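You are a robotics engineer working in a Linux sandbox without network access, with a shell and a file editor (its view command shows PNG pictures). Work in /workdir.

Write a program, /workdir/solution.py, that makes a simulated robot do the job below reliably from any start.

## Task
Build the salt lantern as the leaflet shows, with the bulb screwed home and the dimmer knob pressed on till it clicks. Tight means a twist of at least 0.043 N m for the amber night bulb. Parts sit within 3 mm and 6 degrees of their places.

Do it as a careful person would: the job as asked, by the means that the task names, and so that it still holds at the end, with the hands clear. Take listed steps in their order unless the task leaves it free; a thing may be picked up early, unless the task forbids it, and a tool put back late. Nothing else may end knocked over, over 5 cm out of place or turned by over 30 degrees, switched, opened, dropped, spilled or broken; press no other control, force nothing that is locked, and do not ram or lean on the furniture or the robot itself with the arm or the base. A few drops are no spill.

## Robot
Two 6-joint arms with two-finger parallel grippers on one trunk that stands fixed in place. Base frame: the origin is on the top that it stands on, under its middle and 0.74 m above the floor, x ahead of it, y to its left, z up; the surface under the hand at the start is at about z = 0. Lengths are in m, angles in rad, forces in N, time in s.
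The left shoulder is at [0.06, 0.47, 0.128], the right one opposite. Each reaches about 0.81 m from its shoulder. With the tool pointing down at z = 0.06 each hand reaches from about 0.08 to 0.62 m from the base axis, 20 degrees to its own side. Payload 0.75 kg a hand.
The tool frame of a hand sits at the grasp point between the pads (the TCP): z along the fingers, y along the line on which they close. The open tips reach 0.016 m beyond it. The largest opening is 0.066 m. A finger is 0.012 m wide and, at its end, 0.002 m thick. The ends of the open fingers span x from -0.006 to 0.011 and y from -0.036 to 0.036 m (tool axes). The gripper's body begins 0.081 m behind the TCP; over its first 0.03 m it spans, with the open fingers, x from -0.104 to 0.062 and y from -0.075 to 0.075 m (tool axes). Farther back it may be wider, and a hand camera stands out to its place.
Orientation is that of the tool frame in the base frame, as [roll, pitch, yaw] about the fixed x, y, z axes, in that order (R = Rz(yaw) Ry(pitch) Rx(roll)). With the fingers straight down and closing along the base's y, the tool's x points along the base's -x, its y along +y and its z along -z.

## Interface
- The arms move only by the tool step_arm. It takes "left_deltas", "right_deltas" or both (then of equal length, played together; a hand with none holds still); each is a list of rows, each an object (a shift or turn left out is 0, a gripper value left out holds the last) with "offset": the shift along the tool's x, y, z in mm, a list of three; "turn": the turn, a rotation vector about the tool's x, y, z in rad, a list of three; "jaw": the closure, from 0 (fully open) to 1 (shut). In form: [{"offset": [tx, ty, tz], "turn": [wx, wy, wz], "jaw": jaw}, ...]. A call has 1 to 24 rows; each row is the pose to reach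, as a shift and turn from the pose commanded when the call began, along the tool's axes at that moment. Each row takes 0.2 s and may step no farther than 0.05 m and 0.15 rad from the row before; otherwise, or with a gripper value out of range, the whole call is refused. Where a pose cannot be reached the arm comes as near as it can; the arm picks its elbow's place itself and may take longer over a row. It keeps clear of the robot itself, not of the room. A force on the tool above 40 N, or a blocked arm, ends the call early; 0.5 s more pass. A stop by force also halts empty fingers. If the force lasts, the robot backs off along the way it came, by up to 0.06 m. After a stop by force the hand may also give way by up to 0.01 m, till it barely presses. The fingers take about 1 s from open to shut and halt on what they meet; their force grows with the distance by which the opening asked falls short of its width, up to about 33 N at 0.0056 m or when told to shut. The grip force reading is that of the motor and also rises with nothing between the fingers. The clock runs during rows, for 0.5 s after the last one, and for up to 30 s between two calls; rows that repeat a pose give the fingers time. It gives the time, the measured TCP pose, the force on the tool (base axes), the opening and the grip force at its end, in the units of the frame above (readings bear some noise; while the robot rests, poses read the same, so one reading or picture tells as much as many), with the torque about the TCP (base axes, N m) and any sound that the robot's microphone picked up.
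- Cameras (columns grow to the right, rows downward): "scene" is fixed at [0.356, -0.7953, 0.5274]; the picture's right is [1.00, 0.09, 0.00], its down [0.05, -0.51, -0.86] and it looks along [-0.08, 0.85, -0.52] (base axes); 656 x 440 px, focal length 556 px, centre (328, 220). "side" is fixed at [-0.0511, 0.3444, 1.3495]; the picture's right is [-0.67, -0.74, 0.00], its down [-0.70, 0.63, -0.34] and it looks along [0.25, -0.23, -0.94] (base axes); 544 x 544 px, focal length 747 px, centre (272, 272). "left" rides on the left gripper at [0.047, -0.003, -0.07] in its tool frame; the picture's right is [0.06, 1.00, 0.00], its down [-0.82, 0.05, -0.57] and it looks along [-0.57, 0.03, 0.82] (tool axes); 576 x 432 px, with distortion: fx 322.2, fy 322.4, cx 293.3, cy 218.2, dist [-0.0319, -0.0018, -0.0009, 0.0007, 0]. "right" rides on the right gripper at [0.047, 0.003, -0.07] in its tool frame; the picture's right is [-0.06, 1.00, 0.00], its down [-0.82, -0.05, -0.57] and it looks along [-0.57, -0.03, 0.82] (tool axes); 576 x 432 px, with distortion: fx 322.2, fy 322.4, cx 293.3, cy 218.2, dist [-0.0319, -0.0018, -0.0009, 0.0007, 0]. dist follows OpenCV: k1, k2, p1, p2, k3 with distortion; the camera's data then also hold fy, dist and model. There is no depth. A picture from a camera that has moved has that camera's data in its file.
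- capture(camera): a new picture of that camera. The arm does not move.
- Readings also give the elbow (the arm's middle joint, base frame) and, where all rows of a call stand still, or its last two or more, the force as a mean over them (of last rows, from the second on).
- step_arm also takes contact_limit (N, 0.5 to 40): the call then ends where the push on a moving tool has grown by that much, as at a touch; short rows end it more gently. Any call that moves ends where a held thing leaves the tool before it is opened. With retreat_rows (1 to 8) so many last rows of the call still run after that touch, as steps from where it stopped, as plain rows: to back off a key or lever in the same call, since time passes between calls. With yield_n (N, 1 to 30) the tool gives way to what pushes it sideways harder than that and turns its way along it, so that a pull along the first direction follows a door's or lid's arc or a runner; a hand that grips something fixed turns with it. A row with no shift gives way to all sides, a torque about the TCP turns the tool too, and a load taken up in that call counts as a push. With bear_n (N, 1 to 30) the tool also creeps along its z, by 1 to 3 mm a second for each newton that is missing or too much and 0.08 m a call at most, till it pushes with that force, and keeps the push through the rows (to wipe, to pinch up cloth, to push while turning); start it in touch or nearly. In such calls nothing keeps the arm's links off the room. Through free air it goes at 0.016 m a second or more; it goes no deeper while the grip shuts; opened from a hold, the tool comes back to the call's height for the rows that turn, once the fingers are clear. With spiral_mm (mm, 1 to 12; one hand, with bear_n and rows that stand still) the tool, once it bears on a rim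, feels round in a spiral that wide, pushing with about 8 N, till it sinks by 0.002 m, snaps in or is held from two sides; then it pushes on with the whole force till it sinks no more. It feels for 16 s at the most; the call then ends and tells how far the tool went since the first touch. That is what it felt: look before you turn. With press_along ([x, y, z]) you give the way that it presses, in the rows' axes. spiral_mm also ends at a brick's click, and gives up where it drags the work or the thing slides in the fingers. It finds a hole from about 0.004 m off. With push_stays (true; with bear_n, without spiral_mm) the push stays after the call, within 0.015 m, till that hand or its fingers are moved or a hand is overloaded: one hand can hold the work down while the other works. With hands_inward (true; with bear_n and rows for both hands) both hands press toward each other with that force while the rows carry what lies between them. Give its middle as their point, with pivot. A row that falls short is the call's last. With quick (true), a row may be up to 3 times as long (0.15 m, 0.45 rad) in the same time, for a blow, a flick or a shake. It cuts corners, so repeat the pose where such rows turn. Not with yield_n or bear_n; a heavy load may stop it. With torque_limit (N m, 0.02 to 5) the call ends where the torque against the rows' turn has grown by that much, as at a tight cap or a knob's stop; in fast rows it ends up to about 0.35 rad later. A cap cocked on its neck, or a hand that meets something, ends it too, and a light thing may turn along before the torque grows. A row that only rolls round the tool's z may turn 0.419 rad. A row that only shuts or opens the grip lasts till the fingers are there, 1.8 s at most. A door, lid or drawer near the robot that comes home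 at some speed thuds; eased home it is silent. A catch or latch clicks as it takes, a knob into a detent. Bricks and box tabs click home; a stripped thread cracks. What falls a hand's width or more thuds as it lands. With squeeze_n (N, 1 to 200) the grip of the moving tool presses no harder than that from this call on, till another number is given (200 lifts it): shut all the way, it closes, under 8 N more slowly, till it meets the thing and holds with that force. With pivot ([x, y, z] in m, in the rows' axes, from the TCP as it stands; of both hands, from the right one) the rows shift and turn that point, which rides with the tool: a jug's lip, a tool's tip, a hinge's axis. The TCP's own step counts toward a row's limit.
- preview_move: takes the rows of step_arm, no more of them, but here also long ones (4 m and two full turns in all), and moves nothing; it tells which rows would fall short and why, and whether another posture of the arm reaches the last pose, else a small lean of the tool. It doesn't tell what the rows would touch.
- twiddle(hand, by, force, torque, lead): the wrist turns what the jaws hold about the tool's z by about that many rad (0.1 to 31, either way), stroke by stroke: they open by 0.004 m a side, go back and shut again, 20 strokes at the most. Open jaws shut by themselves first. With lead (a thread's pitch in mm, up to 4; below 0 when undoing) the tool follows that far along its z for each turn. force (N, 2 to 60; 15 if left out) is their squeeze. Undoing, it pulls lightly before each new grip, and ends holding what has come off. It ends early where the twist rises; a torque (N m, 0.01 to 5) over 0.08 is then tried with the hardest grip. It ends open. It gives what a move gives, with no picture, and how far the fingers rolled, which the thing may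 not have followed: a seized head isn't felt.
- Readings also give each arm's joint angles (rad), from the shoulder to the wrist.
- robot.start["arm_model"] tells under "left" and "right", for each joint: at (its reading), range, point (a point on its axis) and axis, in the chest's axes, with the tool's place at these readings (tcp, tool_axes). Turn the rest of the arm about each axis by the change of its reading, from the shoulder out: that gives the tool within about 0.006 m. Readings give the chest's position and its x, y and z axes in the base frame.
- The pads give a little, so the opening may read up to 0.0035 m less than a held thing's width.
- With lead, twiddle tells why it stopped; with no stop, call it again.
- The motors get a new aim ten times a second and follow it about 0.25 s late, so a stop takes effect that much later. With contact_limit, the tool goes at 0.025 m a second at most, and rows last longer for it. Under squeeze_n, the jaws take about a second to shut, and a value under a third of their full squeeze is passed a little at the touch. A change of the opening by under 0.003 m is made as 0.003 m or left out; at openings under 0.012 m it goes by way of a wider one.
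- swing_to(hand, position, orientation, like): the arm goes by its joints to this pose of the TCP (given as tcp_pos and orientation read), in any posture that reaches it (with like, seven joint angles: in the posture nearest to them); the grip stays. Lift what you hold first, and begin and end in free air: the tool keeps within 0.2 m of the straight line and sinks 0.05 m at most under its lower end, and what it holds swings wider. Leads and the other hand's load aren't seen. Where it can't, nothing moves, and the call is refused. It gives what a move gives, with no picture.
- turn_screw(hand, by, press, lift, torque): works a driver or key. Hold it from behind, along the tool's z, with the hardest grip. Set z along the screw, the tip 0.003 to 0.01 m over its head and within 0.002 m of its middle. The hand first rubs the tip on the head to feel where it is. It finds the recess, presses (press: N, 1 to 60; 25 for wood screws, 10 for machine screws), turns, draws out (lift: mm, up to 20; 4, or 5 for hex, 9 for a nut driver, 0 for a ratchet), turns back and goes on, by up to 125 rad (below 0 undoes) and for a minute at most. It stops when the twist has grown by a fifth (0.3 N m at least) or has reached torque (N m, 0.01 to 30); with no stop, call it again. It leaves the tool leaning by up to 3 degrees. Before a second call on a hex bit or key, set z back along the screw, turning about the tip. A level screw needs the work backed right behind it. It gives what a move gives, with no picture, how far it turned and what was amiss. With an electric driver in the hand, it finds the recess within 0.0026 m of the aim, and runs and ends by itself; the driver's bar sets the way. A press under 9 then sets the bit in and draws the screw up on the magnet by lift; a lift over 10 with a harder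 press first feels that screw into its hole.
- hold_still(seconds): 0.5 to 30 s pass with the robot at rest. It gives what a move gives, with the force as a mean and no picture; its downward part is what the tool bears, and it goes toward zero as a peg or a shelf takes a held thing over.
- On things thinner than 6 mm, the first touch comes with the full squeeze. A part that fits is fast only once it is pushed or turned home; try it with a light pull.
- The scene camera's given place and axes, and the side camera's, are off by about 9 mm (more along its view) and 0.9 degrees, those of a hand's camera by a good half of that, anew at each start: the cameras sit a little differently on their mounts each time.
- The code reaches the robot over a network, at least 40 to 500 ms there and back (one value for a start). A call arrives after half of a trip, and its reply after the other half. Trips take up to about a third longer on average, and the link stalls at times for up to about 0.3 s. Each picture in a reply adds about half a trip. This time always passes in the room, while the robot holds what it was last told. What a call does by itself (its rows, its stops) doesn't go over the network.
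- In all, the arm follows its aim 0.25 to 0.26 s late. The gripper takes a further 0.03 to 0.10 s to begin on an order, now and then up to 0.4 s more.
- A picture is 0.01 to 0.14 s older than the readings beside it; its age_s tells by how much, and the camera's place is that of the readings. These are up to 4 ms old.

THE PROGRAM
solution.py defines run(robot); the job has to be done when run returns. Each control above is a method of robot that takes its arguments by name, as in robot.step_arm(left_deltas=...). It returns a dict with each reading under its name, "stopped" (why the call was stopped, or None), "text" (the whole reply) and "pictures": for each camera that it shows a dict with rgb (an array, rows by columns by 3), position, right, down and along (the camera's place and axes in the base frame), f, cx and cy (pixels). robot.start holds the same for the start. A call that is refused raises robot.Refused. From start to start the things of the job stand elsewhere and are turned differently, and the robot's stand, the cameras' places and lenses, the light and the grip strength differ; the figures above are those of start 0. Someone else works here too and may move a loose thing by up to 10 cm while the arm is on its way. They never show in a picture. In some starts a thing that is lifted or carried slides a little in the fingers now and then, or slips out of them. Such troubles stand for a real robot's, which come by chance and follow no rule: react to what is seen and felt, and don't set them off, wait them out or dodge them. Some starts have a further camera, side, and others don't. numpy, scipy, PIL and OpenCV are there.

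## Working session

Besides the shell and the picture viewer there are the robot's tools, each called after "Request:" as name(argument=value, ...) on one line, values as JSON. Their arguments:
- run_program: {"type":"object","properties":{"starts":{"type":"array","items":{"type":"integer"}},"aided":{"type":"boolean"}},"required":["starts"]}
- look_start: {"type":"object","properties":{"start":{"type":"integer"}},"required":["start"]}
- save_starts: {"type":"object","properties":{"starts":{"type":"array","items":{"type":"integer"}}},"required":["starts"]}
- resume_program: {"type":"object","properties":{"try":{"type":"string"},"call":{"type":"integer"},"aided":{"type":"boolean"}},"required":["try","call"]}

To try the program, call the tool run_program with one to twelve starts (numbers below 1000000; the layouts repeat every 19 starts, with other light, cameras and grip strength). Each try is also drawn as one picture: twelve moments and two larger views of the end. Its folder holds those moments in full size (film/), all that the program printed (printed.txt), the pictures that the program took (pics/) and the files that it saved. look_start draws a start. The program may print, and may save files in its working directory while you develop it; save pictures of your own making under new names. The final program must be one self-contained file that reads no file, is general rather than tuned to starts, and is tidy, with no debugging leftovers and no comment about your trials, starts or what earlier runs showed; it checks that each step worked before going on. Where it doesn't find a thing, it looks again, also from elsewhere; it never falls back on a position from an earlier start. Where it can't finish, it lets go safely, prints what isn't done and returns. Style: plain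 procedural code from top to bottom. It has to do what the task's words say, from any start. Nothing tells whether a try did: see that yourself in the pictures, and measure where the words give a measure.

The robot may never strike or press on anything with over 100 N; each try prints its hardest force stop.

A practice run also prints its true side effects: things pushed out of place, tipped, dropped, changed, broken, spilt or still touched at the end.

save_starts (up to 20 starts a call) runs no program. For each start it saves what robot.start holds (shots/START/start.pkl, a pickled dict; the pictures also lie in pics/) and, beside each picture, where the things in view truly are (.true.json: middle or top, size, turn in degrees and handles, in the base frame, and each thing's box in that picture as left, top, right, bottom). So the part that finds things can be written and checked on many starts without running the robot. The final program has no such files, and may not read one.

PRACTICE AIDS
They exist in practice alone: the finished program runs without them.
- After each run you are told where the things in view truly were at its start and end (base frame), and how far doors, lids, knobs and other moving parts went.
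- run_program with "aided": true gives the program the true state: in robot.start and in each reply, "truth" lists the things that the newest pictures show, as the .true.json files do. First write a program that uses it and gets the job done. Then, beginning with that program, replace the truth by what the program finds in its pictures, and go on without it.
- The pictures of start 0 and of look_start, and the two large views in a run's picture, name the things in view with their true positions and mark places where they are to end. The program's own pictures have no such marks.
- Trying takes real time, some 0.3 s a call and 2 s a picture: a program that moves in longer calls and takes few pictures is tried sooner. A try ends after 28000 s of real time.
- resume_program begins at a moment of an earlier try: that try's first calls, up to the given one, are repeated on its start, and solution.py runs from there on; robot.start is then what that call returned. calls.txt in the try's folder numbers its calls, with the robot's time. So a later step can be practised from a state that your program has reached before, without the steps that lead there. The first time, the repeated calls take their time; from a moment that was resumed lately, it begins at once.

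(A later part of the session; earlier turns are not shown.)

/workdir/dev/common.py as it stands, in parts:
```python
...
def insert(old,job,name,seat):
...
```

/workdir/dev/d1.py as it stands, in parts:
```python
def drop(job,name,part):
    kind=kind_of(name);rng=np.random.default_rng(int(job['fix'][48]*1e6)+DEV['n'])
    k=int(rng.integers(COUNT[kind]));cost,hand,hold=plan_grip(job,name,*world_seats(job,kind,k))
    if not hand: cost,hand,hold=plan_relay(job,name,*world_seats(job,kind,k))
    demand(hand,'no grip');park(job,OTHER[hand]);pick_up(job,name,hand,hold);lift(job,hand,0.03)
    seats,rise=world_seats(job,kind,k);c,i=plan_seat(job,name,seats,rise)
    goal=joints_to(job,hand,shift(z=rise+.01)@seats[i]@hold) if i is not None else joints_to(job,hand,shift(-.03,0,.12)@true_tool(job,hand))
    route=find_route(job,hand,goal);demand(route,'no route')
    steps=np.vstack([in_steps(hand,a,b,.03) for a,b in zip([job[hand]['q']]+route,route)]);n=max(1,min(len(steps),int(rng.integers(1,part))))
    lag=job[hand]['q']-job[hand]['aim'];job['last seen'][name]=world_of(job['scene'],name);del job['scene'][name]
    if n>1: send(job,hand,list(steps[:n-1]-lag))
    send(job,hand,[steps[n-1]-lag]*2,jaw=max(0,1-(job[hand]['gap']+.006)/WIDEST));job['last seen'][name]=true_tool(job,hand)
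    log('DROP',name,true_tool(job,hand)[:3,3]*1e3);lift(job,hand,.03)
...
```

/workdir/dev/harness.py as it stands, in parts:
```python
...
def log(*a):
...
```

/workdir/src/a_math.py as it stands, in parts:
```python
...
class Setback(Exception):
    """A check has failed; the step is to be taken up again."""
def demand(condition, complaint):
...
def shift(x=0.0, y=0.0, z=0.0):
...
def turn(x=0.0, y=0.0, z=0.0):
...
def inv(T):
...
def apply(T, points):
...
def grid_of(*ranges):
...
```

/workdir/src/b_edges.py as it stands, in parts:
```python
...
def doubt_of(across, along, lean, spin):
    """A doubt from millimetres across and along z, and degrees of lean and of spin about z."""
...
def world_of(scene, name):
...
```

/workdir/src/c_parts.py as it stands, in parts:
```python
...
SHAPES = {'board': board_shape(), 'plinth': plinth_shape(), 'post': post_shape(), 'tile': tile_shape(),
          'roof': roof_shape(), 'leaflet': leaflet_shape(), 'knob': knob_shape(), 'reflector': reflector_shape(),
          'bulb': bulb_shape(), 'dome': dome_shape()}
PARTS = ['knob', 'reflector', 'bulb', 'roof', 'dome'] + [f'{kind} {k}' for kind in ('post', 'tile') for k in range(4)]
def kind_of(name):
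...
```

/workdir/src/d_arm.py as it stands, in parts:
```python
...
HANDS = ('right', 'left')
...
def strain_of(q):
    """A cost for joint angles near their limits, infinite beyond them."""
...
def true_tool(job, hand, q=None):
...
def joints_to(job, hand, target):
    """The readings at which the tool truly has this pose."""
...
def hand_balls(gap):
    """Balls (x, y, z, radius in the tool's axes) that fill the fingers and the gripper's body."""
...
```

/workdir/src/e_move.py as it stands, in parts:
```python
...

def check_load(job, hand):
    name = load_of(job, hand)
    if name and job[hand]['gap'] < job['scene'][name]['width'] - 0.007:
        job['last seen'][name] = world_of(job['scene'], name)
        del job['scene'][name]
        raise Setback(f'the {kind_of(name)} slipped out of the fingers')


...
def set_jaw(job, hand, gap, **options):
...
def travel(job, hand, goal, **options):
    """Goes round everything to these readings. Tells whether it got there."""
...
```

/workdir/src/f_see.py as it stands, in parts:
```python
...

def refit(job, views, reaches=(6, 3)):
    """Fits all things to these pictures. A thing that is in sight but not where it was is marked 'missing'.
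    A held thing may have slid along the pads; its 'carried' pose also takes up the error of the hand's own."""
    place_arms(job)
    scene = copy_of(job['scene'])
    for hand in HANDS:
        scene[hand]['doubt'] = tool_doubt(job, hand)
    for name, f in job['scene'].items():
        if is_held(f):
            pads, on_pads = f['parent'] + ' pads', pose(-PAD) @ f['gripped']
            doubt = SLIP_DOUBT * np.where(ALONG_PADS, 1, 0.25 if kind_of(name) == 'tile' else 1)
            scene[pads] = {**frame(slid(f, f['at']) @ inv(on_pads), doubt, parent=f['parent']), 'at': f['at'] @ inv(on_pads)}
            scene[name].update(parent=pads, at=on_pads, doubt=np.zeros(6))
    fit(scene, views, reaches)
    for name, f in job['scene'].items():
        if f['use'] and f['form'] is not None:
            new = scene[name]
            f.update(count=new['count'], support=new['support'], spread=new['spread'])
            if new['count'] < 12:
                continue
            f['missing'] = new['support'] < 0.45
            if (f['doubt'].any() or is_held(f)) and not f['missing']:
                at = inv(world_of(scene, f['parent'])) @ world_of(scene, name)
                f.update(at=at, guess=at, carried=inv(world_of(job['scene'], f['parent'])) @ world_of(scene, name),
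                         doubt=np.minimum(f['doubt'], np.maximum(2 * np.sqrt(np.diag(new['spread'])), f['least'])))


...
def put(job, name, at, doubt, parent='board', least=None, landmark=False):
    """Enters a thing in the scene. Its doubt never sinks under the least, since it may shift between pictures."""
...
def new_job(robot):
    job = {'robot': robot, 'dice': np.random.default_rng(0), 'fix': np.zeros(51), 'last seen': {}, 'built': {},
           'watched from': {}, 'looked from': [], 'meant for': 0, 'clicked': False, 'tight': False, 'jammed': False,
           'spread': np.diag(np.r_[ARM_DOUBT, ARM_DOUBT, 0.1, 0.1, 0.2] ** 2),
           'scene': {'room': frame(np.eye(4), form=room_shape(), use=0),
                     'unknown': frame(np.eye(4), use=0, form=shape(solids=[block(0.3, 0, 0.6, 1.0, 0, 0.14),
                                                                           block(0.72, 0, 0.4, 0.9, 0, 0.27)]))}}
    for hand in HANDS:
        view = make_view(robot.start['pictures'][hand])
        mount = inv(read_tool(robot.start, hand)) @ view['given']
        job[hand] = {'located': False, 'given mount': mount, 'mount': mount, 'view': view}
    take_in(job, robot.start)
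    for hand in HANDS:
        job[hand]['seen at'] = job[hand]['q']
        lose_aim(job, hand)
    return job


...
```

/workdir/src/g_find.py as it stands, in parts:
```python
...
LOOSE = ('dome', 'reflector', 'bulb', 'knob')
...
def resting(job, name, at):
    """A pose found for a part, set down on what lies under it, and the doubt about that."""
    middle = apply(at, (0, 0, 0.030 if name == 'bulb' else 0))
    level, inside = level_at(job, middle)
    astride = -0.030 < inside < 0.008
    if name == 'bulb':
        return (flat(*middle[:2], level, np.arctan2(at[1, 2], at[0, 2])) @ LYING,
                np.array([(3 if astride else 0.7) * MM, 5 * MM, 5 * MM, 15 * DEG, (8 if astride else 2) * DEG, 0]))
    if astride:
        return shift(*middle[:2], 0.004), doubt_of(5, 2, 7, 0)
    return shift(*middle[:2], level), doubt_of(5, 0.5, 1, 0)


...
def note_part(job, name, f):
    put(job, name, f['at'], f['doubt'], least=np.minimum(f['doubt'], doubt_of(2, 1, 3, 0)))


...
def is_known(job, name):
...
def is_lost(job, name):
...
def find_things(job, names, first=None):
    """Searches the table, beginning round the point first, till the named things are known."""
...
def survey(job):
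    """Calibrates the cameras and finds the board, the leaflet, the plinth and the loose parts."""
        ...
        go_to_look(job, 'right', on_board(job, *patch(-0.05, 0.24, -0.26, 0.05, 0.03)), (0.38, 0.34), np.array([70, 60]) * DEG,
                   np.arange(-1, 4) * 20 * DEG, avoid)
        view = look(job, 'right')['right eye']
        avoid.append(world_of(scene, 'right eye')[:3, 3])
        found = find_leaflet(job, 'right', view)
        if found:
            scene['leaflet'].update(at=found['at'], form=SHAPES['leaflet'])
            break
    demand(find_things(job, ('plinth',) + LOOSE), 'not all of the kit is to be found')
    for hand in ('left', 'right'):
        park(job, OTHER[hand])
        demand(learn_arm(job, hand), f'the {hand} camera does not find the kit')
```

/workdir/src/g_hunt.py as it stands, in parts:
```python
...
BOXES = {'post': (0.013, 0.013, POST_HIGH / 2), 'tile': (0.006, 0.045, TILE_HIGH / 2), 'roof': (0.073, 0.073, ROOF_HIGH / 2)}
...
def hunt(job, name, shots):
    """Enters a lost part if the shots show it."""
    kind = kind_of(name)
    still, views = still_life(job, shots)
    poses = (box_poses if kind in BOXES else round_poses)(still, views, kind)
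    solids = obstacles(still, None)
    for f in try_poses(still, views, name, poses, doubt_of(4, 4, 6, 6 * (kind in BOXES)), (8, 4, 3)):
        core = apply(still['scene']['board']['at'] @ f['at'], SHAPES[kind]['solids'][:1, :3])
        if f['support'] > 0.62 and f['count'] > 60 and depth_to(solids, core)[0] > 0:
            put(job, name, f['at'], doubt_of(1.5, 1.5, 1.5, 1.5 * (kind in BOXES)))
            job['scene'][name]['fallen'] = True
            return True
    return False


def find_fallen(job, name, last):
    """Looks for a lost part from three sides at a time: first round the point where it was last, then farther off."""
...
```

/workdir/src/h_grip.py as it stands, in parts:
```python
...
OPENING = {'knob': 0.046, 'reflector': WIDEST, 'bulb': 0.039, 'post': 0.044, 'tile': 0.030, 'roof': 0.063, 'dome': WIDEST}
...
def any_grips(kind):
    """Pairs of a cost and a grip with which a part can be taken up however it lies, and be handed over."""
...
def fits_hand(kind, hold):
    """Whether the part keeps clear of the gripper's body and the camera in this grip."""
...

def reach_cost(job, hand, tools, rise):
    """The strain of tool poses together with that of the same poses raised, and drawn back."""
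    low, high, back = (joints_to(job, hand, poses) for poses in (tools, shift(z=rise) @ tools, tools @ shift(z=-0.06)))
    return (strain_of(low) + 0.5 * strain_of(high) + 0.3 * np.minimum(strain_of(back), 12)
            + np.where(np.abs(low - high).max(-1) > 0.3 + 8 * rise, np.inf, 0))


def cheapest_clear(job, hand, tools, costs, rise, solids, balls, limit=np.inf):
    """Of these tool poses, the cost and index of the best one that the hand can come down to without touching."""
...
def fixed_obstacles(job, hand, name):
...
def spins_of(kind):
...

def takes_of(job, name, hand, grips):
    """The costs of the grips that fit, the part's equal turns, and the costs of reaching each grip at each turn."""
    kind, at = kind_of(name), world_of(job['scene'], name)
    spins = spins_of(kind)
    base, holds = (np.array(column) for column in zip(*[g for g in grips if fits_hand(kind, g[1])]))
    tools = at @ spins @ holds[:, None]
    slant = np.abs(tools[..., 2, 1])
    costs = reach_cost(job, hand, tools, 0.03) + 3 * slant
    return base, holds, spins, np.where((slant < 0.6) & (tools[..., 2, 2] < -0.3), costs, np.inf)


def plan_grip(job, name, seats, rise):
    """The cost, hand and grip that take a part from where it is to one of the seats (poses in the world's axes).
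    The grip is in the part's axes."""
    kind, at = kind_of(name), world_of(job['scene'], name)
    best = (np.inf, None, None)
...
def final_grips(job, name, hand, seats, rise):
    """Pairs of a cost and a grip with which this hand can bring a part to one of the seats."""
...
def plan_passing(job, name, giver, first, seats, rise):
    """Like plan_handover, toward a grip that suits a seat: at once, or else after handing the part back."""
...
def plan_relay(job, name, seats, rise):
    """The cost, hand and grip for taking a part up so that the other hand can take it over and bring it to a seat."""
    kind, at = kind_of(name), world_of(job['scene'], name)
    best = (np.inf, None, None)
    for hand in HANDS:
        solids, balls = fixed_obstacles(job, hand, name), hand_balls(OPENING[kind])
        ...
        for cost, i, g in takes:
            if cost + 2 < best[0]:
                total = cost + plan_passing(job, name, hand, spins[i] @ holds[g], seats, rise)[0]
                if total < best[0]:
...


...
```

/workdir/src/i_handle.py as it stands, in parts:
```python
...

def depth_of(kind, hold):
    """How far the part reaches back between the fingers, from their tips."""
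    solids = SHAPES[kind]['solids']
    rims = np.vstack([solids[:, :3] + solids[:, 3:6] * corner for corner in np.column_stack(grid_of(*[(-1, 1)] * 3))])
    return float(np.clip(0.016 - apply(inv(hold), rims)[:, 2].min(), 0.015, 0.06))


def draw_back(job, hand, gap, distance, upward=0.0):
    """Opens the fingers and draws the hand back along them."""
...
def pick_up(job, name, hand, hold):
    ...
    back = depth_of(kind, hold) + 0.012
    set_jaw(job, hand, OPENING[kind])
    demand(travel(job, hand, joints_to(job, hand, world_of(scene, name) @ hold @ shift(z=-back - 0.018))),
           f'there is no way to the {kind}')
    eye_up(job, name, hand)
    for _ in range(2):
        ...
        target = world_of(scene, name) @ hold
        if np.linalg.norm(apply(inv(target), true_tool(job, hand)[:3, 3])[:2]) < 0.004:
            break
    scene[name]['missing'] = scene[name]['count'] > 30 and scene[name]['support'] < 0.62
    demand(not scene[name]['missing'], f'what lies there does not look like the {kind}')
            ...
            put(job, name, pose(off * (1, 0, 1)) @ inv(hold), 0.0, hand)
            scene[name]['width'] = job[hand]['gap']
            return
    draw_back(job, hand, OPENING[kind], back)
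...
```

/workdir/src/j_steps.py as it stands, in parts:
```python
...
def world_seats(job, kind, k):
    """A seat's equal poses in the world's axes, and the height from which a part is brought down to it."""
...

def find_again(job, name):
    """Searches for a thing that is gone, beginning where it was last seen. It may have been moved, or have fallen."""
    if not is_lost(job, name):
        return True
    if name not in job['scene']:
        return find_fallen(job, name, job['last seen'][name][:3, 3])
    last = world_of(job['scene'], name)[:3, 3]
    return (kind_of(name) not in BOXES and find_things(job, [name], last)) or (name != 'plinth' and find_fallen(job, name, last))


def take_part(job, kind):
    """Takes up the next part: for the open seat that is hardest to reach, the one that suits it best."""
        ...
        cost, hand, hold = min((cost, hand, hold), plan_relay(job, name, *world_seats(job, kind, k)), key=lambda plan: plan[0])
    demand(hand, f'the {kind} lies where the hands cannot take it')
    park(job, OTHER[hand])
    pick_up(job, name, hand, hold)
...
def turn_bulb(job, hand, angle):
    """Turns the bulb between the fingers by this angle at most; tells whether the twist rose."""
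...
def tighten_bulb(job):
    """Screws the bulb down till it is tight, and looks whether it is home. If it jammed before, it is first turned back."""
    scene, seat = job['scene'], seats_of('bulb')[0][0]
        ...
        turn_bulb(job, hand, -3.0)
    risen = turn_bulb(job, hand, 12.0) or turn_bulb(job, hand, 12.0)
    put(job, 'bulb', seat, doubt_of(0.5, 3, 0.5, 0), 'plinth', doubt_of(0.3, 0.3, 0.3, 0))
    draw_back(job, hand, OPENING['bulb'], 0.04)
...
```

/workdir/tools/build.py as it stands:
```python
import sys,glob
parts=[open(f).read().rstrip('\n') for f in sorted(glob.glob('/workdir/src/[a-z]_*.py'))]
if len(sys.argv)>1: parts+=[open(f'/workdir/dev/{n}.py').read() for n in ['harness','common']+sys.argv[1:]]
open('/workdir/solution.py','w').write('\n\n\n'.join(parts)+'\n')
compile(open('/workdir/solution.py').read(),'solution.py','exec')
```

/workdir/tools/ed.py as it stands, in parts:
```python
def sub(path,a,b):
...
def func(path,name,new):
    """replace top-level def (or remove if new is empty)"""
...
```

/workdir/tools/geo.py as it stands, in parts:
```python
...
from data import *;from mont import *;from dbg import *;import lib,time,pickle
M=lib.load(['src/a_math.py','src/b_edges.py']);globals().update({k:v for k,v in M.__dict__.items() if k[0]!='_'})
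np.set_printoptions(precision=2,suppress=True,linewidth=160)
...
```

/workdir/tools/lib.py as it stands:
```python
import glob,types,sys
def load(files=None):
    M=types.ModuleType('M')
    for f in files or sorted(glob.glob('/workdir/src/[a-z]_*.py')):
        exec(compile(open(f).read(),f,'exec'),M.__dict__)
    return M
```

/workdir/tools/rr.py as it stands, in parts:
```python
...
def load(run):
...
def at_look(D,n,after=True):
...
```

```bash
cd /workdir && cat > /tmp/a.py <<'E'
import sys;sys.path.insert(0,'/workdir/tools')
from rr import *
D=load('021_start11')
job,views=at_look(D,77);sc=job['scene']
print([l[0] for l in D['looks']][:30])
print(world_of(sc,'bulb').round(3),sc['bulb']['missing'])
seats,rise=world_seats(job,'bulb',0)
kind=name='bulb';at=world_of(sc,name)
for hand in HANDS:
    solids, balls = fixed_obstacles(job, hand, name), hand_balls(OPENING[kind])
    base, holds, spins, costs = takes_of(job, name, hand, any_grips(kind))
    tools = at @ spins @ holds[:, None]
    print(hand,np.isfinite(costs).sum(),[ (round(cheapest_clear(job, hand, tools[g], costs[g], 0.03, solids, balls)[0],1),round(tilt)) for g,tilt in zip(range(len(holds)),np.degrees(np.arctan2(holds[:,2,0],-holds[:,2,2]))) if np.isfinite(costs[g]).any()])
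    print('final',[round(c,1) for c,_ in final_grips(job,name,hand,seats,rise)])
print(plan_relay(job,name,seats,rise)[:2])
E
python3 /tmp/a.py
```

```text
[17, 19, 21, 24, 26, 29, 32, 34, 36, 40, 42, 51, 53, 55, 59, 61, 70, 72, 74, 77, 81, 83, 92, 95, 97, 101, 103, 111, 113, 116]
[[-0.   0.9  0.4  0.1]
 [ 0.1  0.4 -0.9  0.1]
 [-1.  -0.  -0.1  0. ]
 [ 0.   0.   0.   1. ]] False
right 169 [(inf, -105), (inf, -90), (inf, -75), (inf, -60), (inf, -45), (inf, -30), (inf, 30), (inf, 45), (inf, 60), (inf, 75), (inf, 90), (inf, 105), (inf, -105), (inf, -90), (inf, -75), (inf, -60), (inf, -45), (inf, -30), (inf, 30), (inf, 45), (inf, 60), (inf, 75), (inf, 90), (inf, 105), (inf, -105), (inf, -90), (inf, -75), (inf, -60), (inf, -45), (inf, -30), (inf, 30), (inf, 45), (inf, 60), (inf, 75), (inf, 90), (inf, 105), (inf, -105), (inf, -90), (inf, -75), (inf, -60), (inf, -45), (inf, -30), (inf, 30), (inf, 45), (inf, 60), (inf, 75), (inf, 90), (inf, 105)]
final [np.float64(0.0), np.float64(0.8)]
left 241 [(inf, -150), (inf, -135), (inf, -120), (inf, -105), (inf, -90), (inf, -75), (inf, -60), (inf, -45), (inf, 45), (inf, 60), (inf, 75), (inf, 90), (inf, 105), (inf, 120), (inf, 135), (inf, 150), (inf, -150), (inf, -135), (inf, -120), (inf, -105), (inf, -90), (inf, -75), (inf, -60), (inf, -45), (inf, 45), (inf, 60), (inf, 75), (inf, 90), (inf, 105), (inf, 120), (inf, 135), (inf, 150), (inf, -150), (inf, -135), (inf, -120), (inf, -105), (inf, -90), (inf, -75), (inf, -60), (inf, -45), (inf, 45), (inf, 60), (inf, 75), (inf, 90), (inf, 105), (inf, 120), (inf, 135), (inf, 150), (inf, -150), (inf, -135), (inf, -120), (inf, -105), (inf, -90), (inf, -75), (inf, -60), (inf, -45), (inf, 60), (inf, 75), (inf, 90), (inf, 105), (inf, 120), (inf, 135), (inf, 150)]
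final [np.float64(0.0), np.float64(0.8)]
(inf, None)
```

```bash
cd /workdir && grep -h "twiddle" runs/020_start*/log.txt | cut -c1-420; cat runs/020_start6/printed.txt | head; python3 - <<'E'
import pickle
for s in (6,7,8,9):
    D=pickle.load(open(f'/workdir/runs/020_start{s}/log.pkl','rb'))
    for c in D['calls']:
        if c[1]=='twiddle':
            h=c[2]['hand'];print(s,c[0],c[3][h+'_wrist_torque'],c[3][h+'_force'],[ (t['name'],t['centre'],t.get('yaw'),t.get('tilt'),{k:v for k,v in t.items() if k not in('name','centre','yaw','tilt','size','box','foot_top_z')}) for t in c[3].get('truth',[]) if 'bulb' in t['name']][:1])
E
```

```text
[147] SAYS twiddle None fingers rolled: 6.283 | strokes: 3
[162] SAYS twiddle None fingers rolled: 9.599 | strokes: 7
[163] SAYS twiddle the twist at the wrist rose to the torque asked for fingers rolled: 2.269 | strokes: 3 | stopped: the twist at the wrist rose to the torque asked for
[167] SAYS twiddle None fingers rolled: 6.283 | strokes: 3
[178] SAYS twiddle None fingers rolled: 12.008 | strokes: 5
[179] SAYS twiddle the twist at the wrist rose to the torque asked for fingers rolled: 0.14 | strokes: 2 | stopped: the twist at the wrist rose to the torque asked for
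[168] SAYS twiddle None fingers rolled: 6.283 | strokes: 4
[181] SAYS twiddle None fingers rolled: 12.008 | strokes: 5
[182] SAYS twiddle the twist at the wrist rose to the torque asked for fingers rolled: 0.454 | strokes: 2 | stopped: the twist at the wrist rose to the torque asked for
[148] SAYS twiddle None fingers rolled: 6.283 | strokes: 4
[163] SAYS twiddle None fingers rolled: 8.221 | strokes: 6
[164] SAYS twiddle the twist at the wrist rose to the torque asked for fingers rolled: 4.416 | strokes: 4 | stopped: the twist at the wrist rose to the torque asked for
The lantern is built.
6 147 [-0.06, -0.07, 0.03] [-1.7, 1.9, 0.1] [('amber night bulb', [0.351, 0.053, 0.084], 31.0, 0, {})]
6 162 [0.05, 0.07, -0.01] [0.6, -1.1, -0.5] [('amber night bulb', [0.351, 0.053, 0.079], -157.0, 0, {})]
6 163 [0.02, 0.03, 0.01] [1.1, -0.8, 0.2] [('amber night bulb', [0.351, 0.053, 0.078], 36.0, 0, {})]
7 167 [-0.09, -0.02, -0.02] [-1.4, 0.6, -0.9] [('amber night bulb', [0.236, 0.133, 0.084], -156.0, 0, {})]
7 178 [0.0, -0.01, -0.01] [0.1, 0.0, -0.7] [('amber night bulb', [0.236, 0.133, 0.078], -126.0, 0, {})]
7 179 [0.04, 0.06, 0.03] [1.1, -1.3, 0.5] [('amber night bulb', [0.236, 0.133, 0.078], -146.0, 0, {})]
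8 168 [0.01, -0.03, 0.0] [-2.0, -2.2, 0.0] [('amber night bulb', [0.348, -0.055, 0.084], -6.0, 0, {})]
8 181 [-0.03, 0.02, 0.02] [2.3, 2.7, 0.6] [('amber night bulb', [0.346, -0.06, 0.078], 26.0, 0, {})]
8 182 [0.05, -0.03, 0.03] [-1.3, -2.6, -0.7] [('amber night bulb', [0.346, -0.06, 0.078], 4.0, 0, {})]
9 148 [-0.03, -0.01, 0.0] [0.1, 0.0, 1.1] [('amber night bulb', [0.264, -0.008, 0.084], -58.0, 0, {})]
9 163 [-0.07, -0.08, 0.03] [-0.9, 2.6, -1.1] [('amber night bulb', [0.264, -0.008, 0.08], -166.0, 0, {})]
9 164 [0.07, 0.03, 0.01] [0.8, -1.0, 0.1] [('amber night bulb', [0.264, -0.008, 0.078], -52.0, 0, {})]
```

```bash
cd /workdir && cat > /tmp/e.py <<'E'
import sys;sys.path.insert(0,'/workdir/tools')
from ed import *
func('src/h_grip.py','takes_of','''
def takes_of(job, name, hand, grips):
    """The costs of the grips that fit, the grips, the part's equal turns, and the costs of reaching each grip at each turn."""
    kind, at = kind_of(name), world_of(job['scene'], name)
    spins = spins_of(kind)
    base, holds = (np.array(column) for column in zip(*[g for g in grips if fits_hand(kind, g[1])]))
    tools = at @ spins @ holds[:, None]
    before = tools @ np.array([[shift(z=-depth_of(kind, hold) - 0.012)] for hold in holds])
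    slant = np.abs(tools[..., 2, 1])
    costs = reach_cost(job, hand, tools, 0.03) + 3 * slant
    for failed in job['failed grips']:
        costs += 3 * (np.abs(tools - failed) < (0.2, 0.2, 0.2, 0.015)).all((2, 3))
    possible = (slant < 0.6) & (tools[..., 2, 2] < -0.3) & np.isfinite(strain_of(joints_to(job, hand, before)))
    return base, holds, spins, np.where(possible, costs, np.inf)
''')
func('src/i_handle.py','depth_of','')
sub('src/h_grip.py','def reach_cost(','''def depth_of(kind, hold):
    """How far the part reaches back between the fingers, from their tips."""
    solids = SHAPES[kind]['solids']
    rims = np.vstack([solids[:, :3] + solids[:, 3:6] * corner for corner in np.column_stack(grid_of(*[(-1, 1)] * 3))])
    return float(np.clip(0.016 - apply(inv(hold), rims)[:, 2].min(), 0.015, 0.06))


def reach_cost(''')
sub('src/h_grip.py',"total = cost + plan_passing(job, name, hand, spins[i] @ holds[g], seats, rise)[0]","total = cost + min(30, plan_passing(job, name, hand, spins[i] @ holds[g], seats, rise)[0])")
sub('src/i_handle.py','''    set_jaw(job, hand, OPENING[kind])
    demand(travel(job, hand, joints_to(job, hand, world_of(scene, name) @ hold @ shift(z=-back - 0.018))),
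           f'there is no way to the {kind}')
''','''    job['failed grips'].append(world_of(scene, name) @ hold)
    set_jaw(job, hand, OPENING[kind])
    far, near = (joints_to(job, hand, world_of(scene, name) @ hold @ shift(z=-back - more)) for more in (0.018, 0.004))
    demand(travel(job, hand, far if np.isfinite(strain_of(far)) else near), f'there is no way to the {kind}')
''')
sub('src/i_handle.py','''        if np.linalg.norm(apply(inv(target), true_tool(job, hand)[:3, 3])[:2]) < 0.004:
            break
''','''        aside = np.linalg.norm(apply(inv(target), true_tool(job, hand)[:3, 3])[:2])
        if aside < 0.004:
            break
    demand(aside < 0.01, f'the hand does not get in line with the {kind}')
''')
sub('src/i_handle.py','''            scene[name]['width'] = job[hand]['gap']
''','''            scene[name]['width'], job['failed grips'] = job[hand]['gap'], []
''')
sub('src/f_see.py',"""'watched from': {}, 'looked from': [], 'meant for': 0, 'clicked': False, 'tight': False, 'jammed': False,
""","""'watched from': {}, 'looked from': [], 'failed grips': [], 'meant for': 0,
           'clicked': False, 'tight': False, 'jammed': False,
""")
sub('src/f_see.py','def refit(','''def unsunk(kind, at):
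    """This pose of a part, raised if it would else reach into the table."""
    solids, slope = SHAPES[kind]['solids'], np.abs(at[2, :3])
    down = np.where(solids[:, 6] > 0, solids[:, 3] * np.hypot(*slope[:2]) + solids[:, 5] * slope[2], solids[:, 3:6] @ slope)
    return shift(z=max(0, (down - apply(at, solids[:, :3])[:, 2]).max())) @ at


def refit(''')
sub('src/f_see.py','''                at = inv(world_of(scene, f['parent'])) @ world_of(scene, name)
''','''                at = inv(world_of(scene, f['parent'])) @ world_of(scene, name)
                at = unsunk(kind_of(name), at) if name in PARTS and f['parent'] == 'board' else at
''')
sub('src/g_find.py',"put(job, name, f['at'], f['doubt'], least","put(job, name, unsunk(name, f['at']), f['doubt'], least")
sub('src/g_hunt.py',"put(job, name, f['at'], doubt_of(1.5","put(job, name, unsunk(kind, f['at']), doubt_of(1.5")
sub('src/g_find.py',"astride = -0.030 < inside < 0.008","astride = -0.025 < inside < 0.008")
sub('src/g_find.py',"""    demand(find_things(job, ('plinth',) + LOOSE), 'not all of the kit is to be found')
""","""    find_things(job, ('plinth',) + LOOSE)
    demand(is_known(job, 'plinth'), 'the plinth is not to be found')
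""")
func('src/j_steps.py','find_again','''
def find_again(job, name):
    """Searches for a thing that is gone, beginning where it was last seen. It may have been moved, or have fallen."""
    if not is_lost(job, name):
        return True
    fallen = name not in job['scene']
    last = (job['last seen'].get(name, job['scene']['board']['at']) if fallen else world_of(job['scene'], name))[:3, 3]
    if fallen or kind_of(name) in BOXES:
        return find_fallen(job, name, last) or (name in LOOSE and find_things(job, [name]))
    return find_things(job, [name], last) or (name in LOOSE and find_fallen(job, name, last))
''')
sub('src/e_move.py','''def check_load(''','''def forget(job, name):
    job['last seen'][name] = world_of(job['scene'], name)
    del job['scene'][name]


def check_load(''')
sub('src/e_move.py','''        job['last seen'][name] = world_of(job['scene'], name)
        del job['scene'][name]
        raise''','''        forget(job, name)
        raise''')
sub('src/j_steps.py','''    demand(hand, f'the {kind} lies where the hands cannot take it')
''','''    if not hand:
        forget(job, name)
        raise Setback(f'the {kind} seems to lie where the hands cannot take it')
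''')
sub('src/j_steps.py','''    risen = turn_bulb(job, hand, 12.0) or turn_bulb(job, hand, 12.0)
''','''    risen = any(turn_bulb(job, hand, 12.0) and turn_bulb(job, hand, 3.0) for _ in range(3))
''')
sub('src/j_steps.py','''"""Screws the bulb down till it is tight, and looks whether it is home. If it jammed before, it is first turned back."""''',
'''"""Screws the bulb down till the twist has risen twice running, and looks whether it is home. If it jammed before,
    it is first turned back."""''')
func('src/a_math.py','lean_of','')
E
python3 /tmp/e.py && (python3 tools/t_plan.py > /tmp/plan1.txt 2>&1; diff <(sed 's/ [0-9.]*s$//' /tmp/plan0.txt) <(sed 's/ [0-9.]*s$//' /tmp/plan1.txt))
```

```text
(no output)
```

```bash
cd /workdir && python3 tools/build.py full && python3 tools/lint.py | grep -v "unused local" | head -20
```

```text
unused rectangle x
unused rectangle y
unused rectangle wide
unused rectangle deep
unused pit z
unused pit step
unused lathe x
unused lathe y
unused lathe angle
unused visible_edges camera
unused camera_guesses back
unused camera_guesses normals
unused search view
unused search camera
unused search z
unused search slack
unused leaflet_shape face
unused hand_shape gap
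unused slopes_of measure
unused slopes_of q
```

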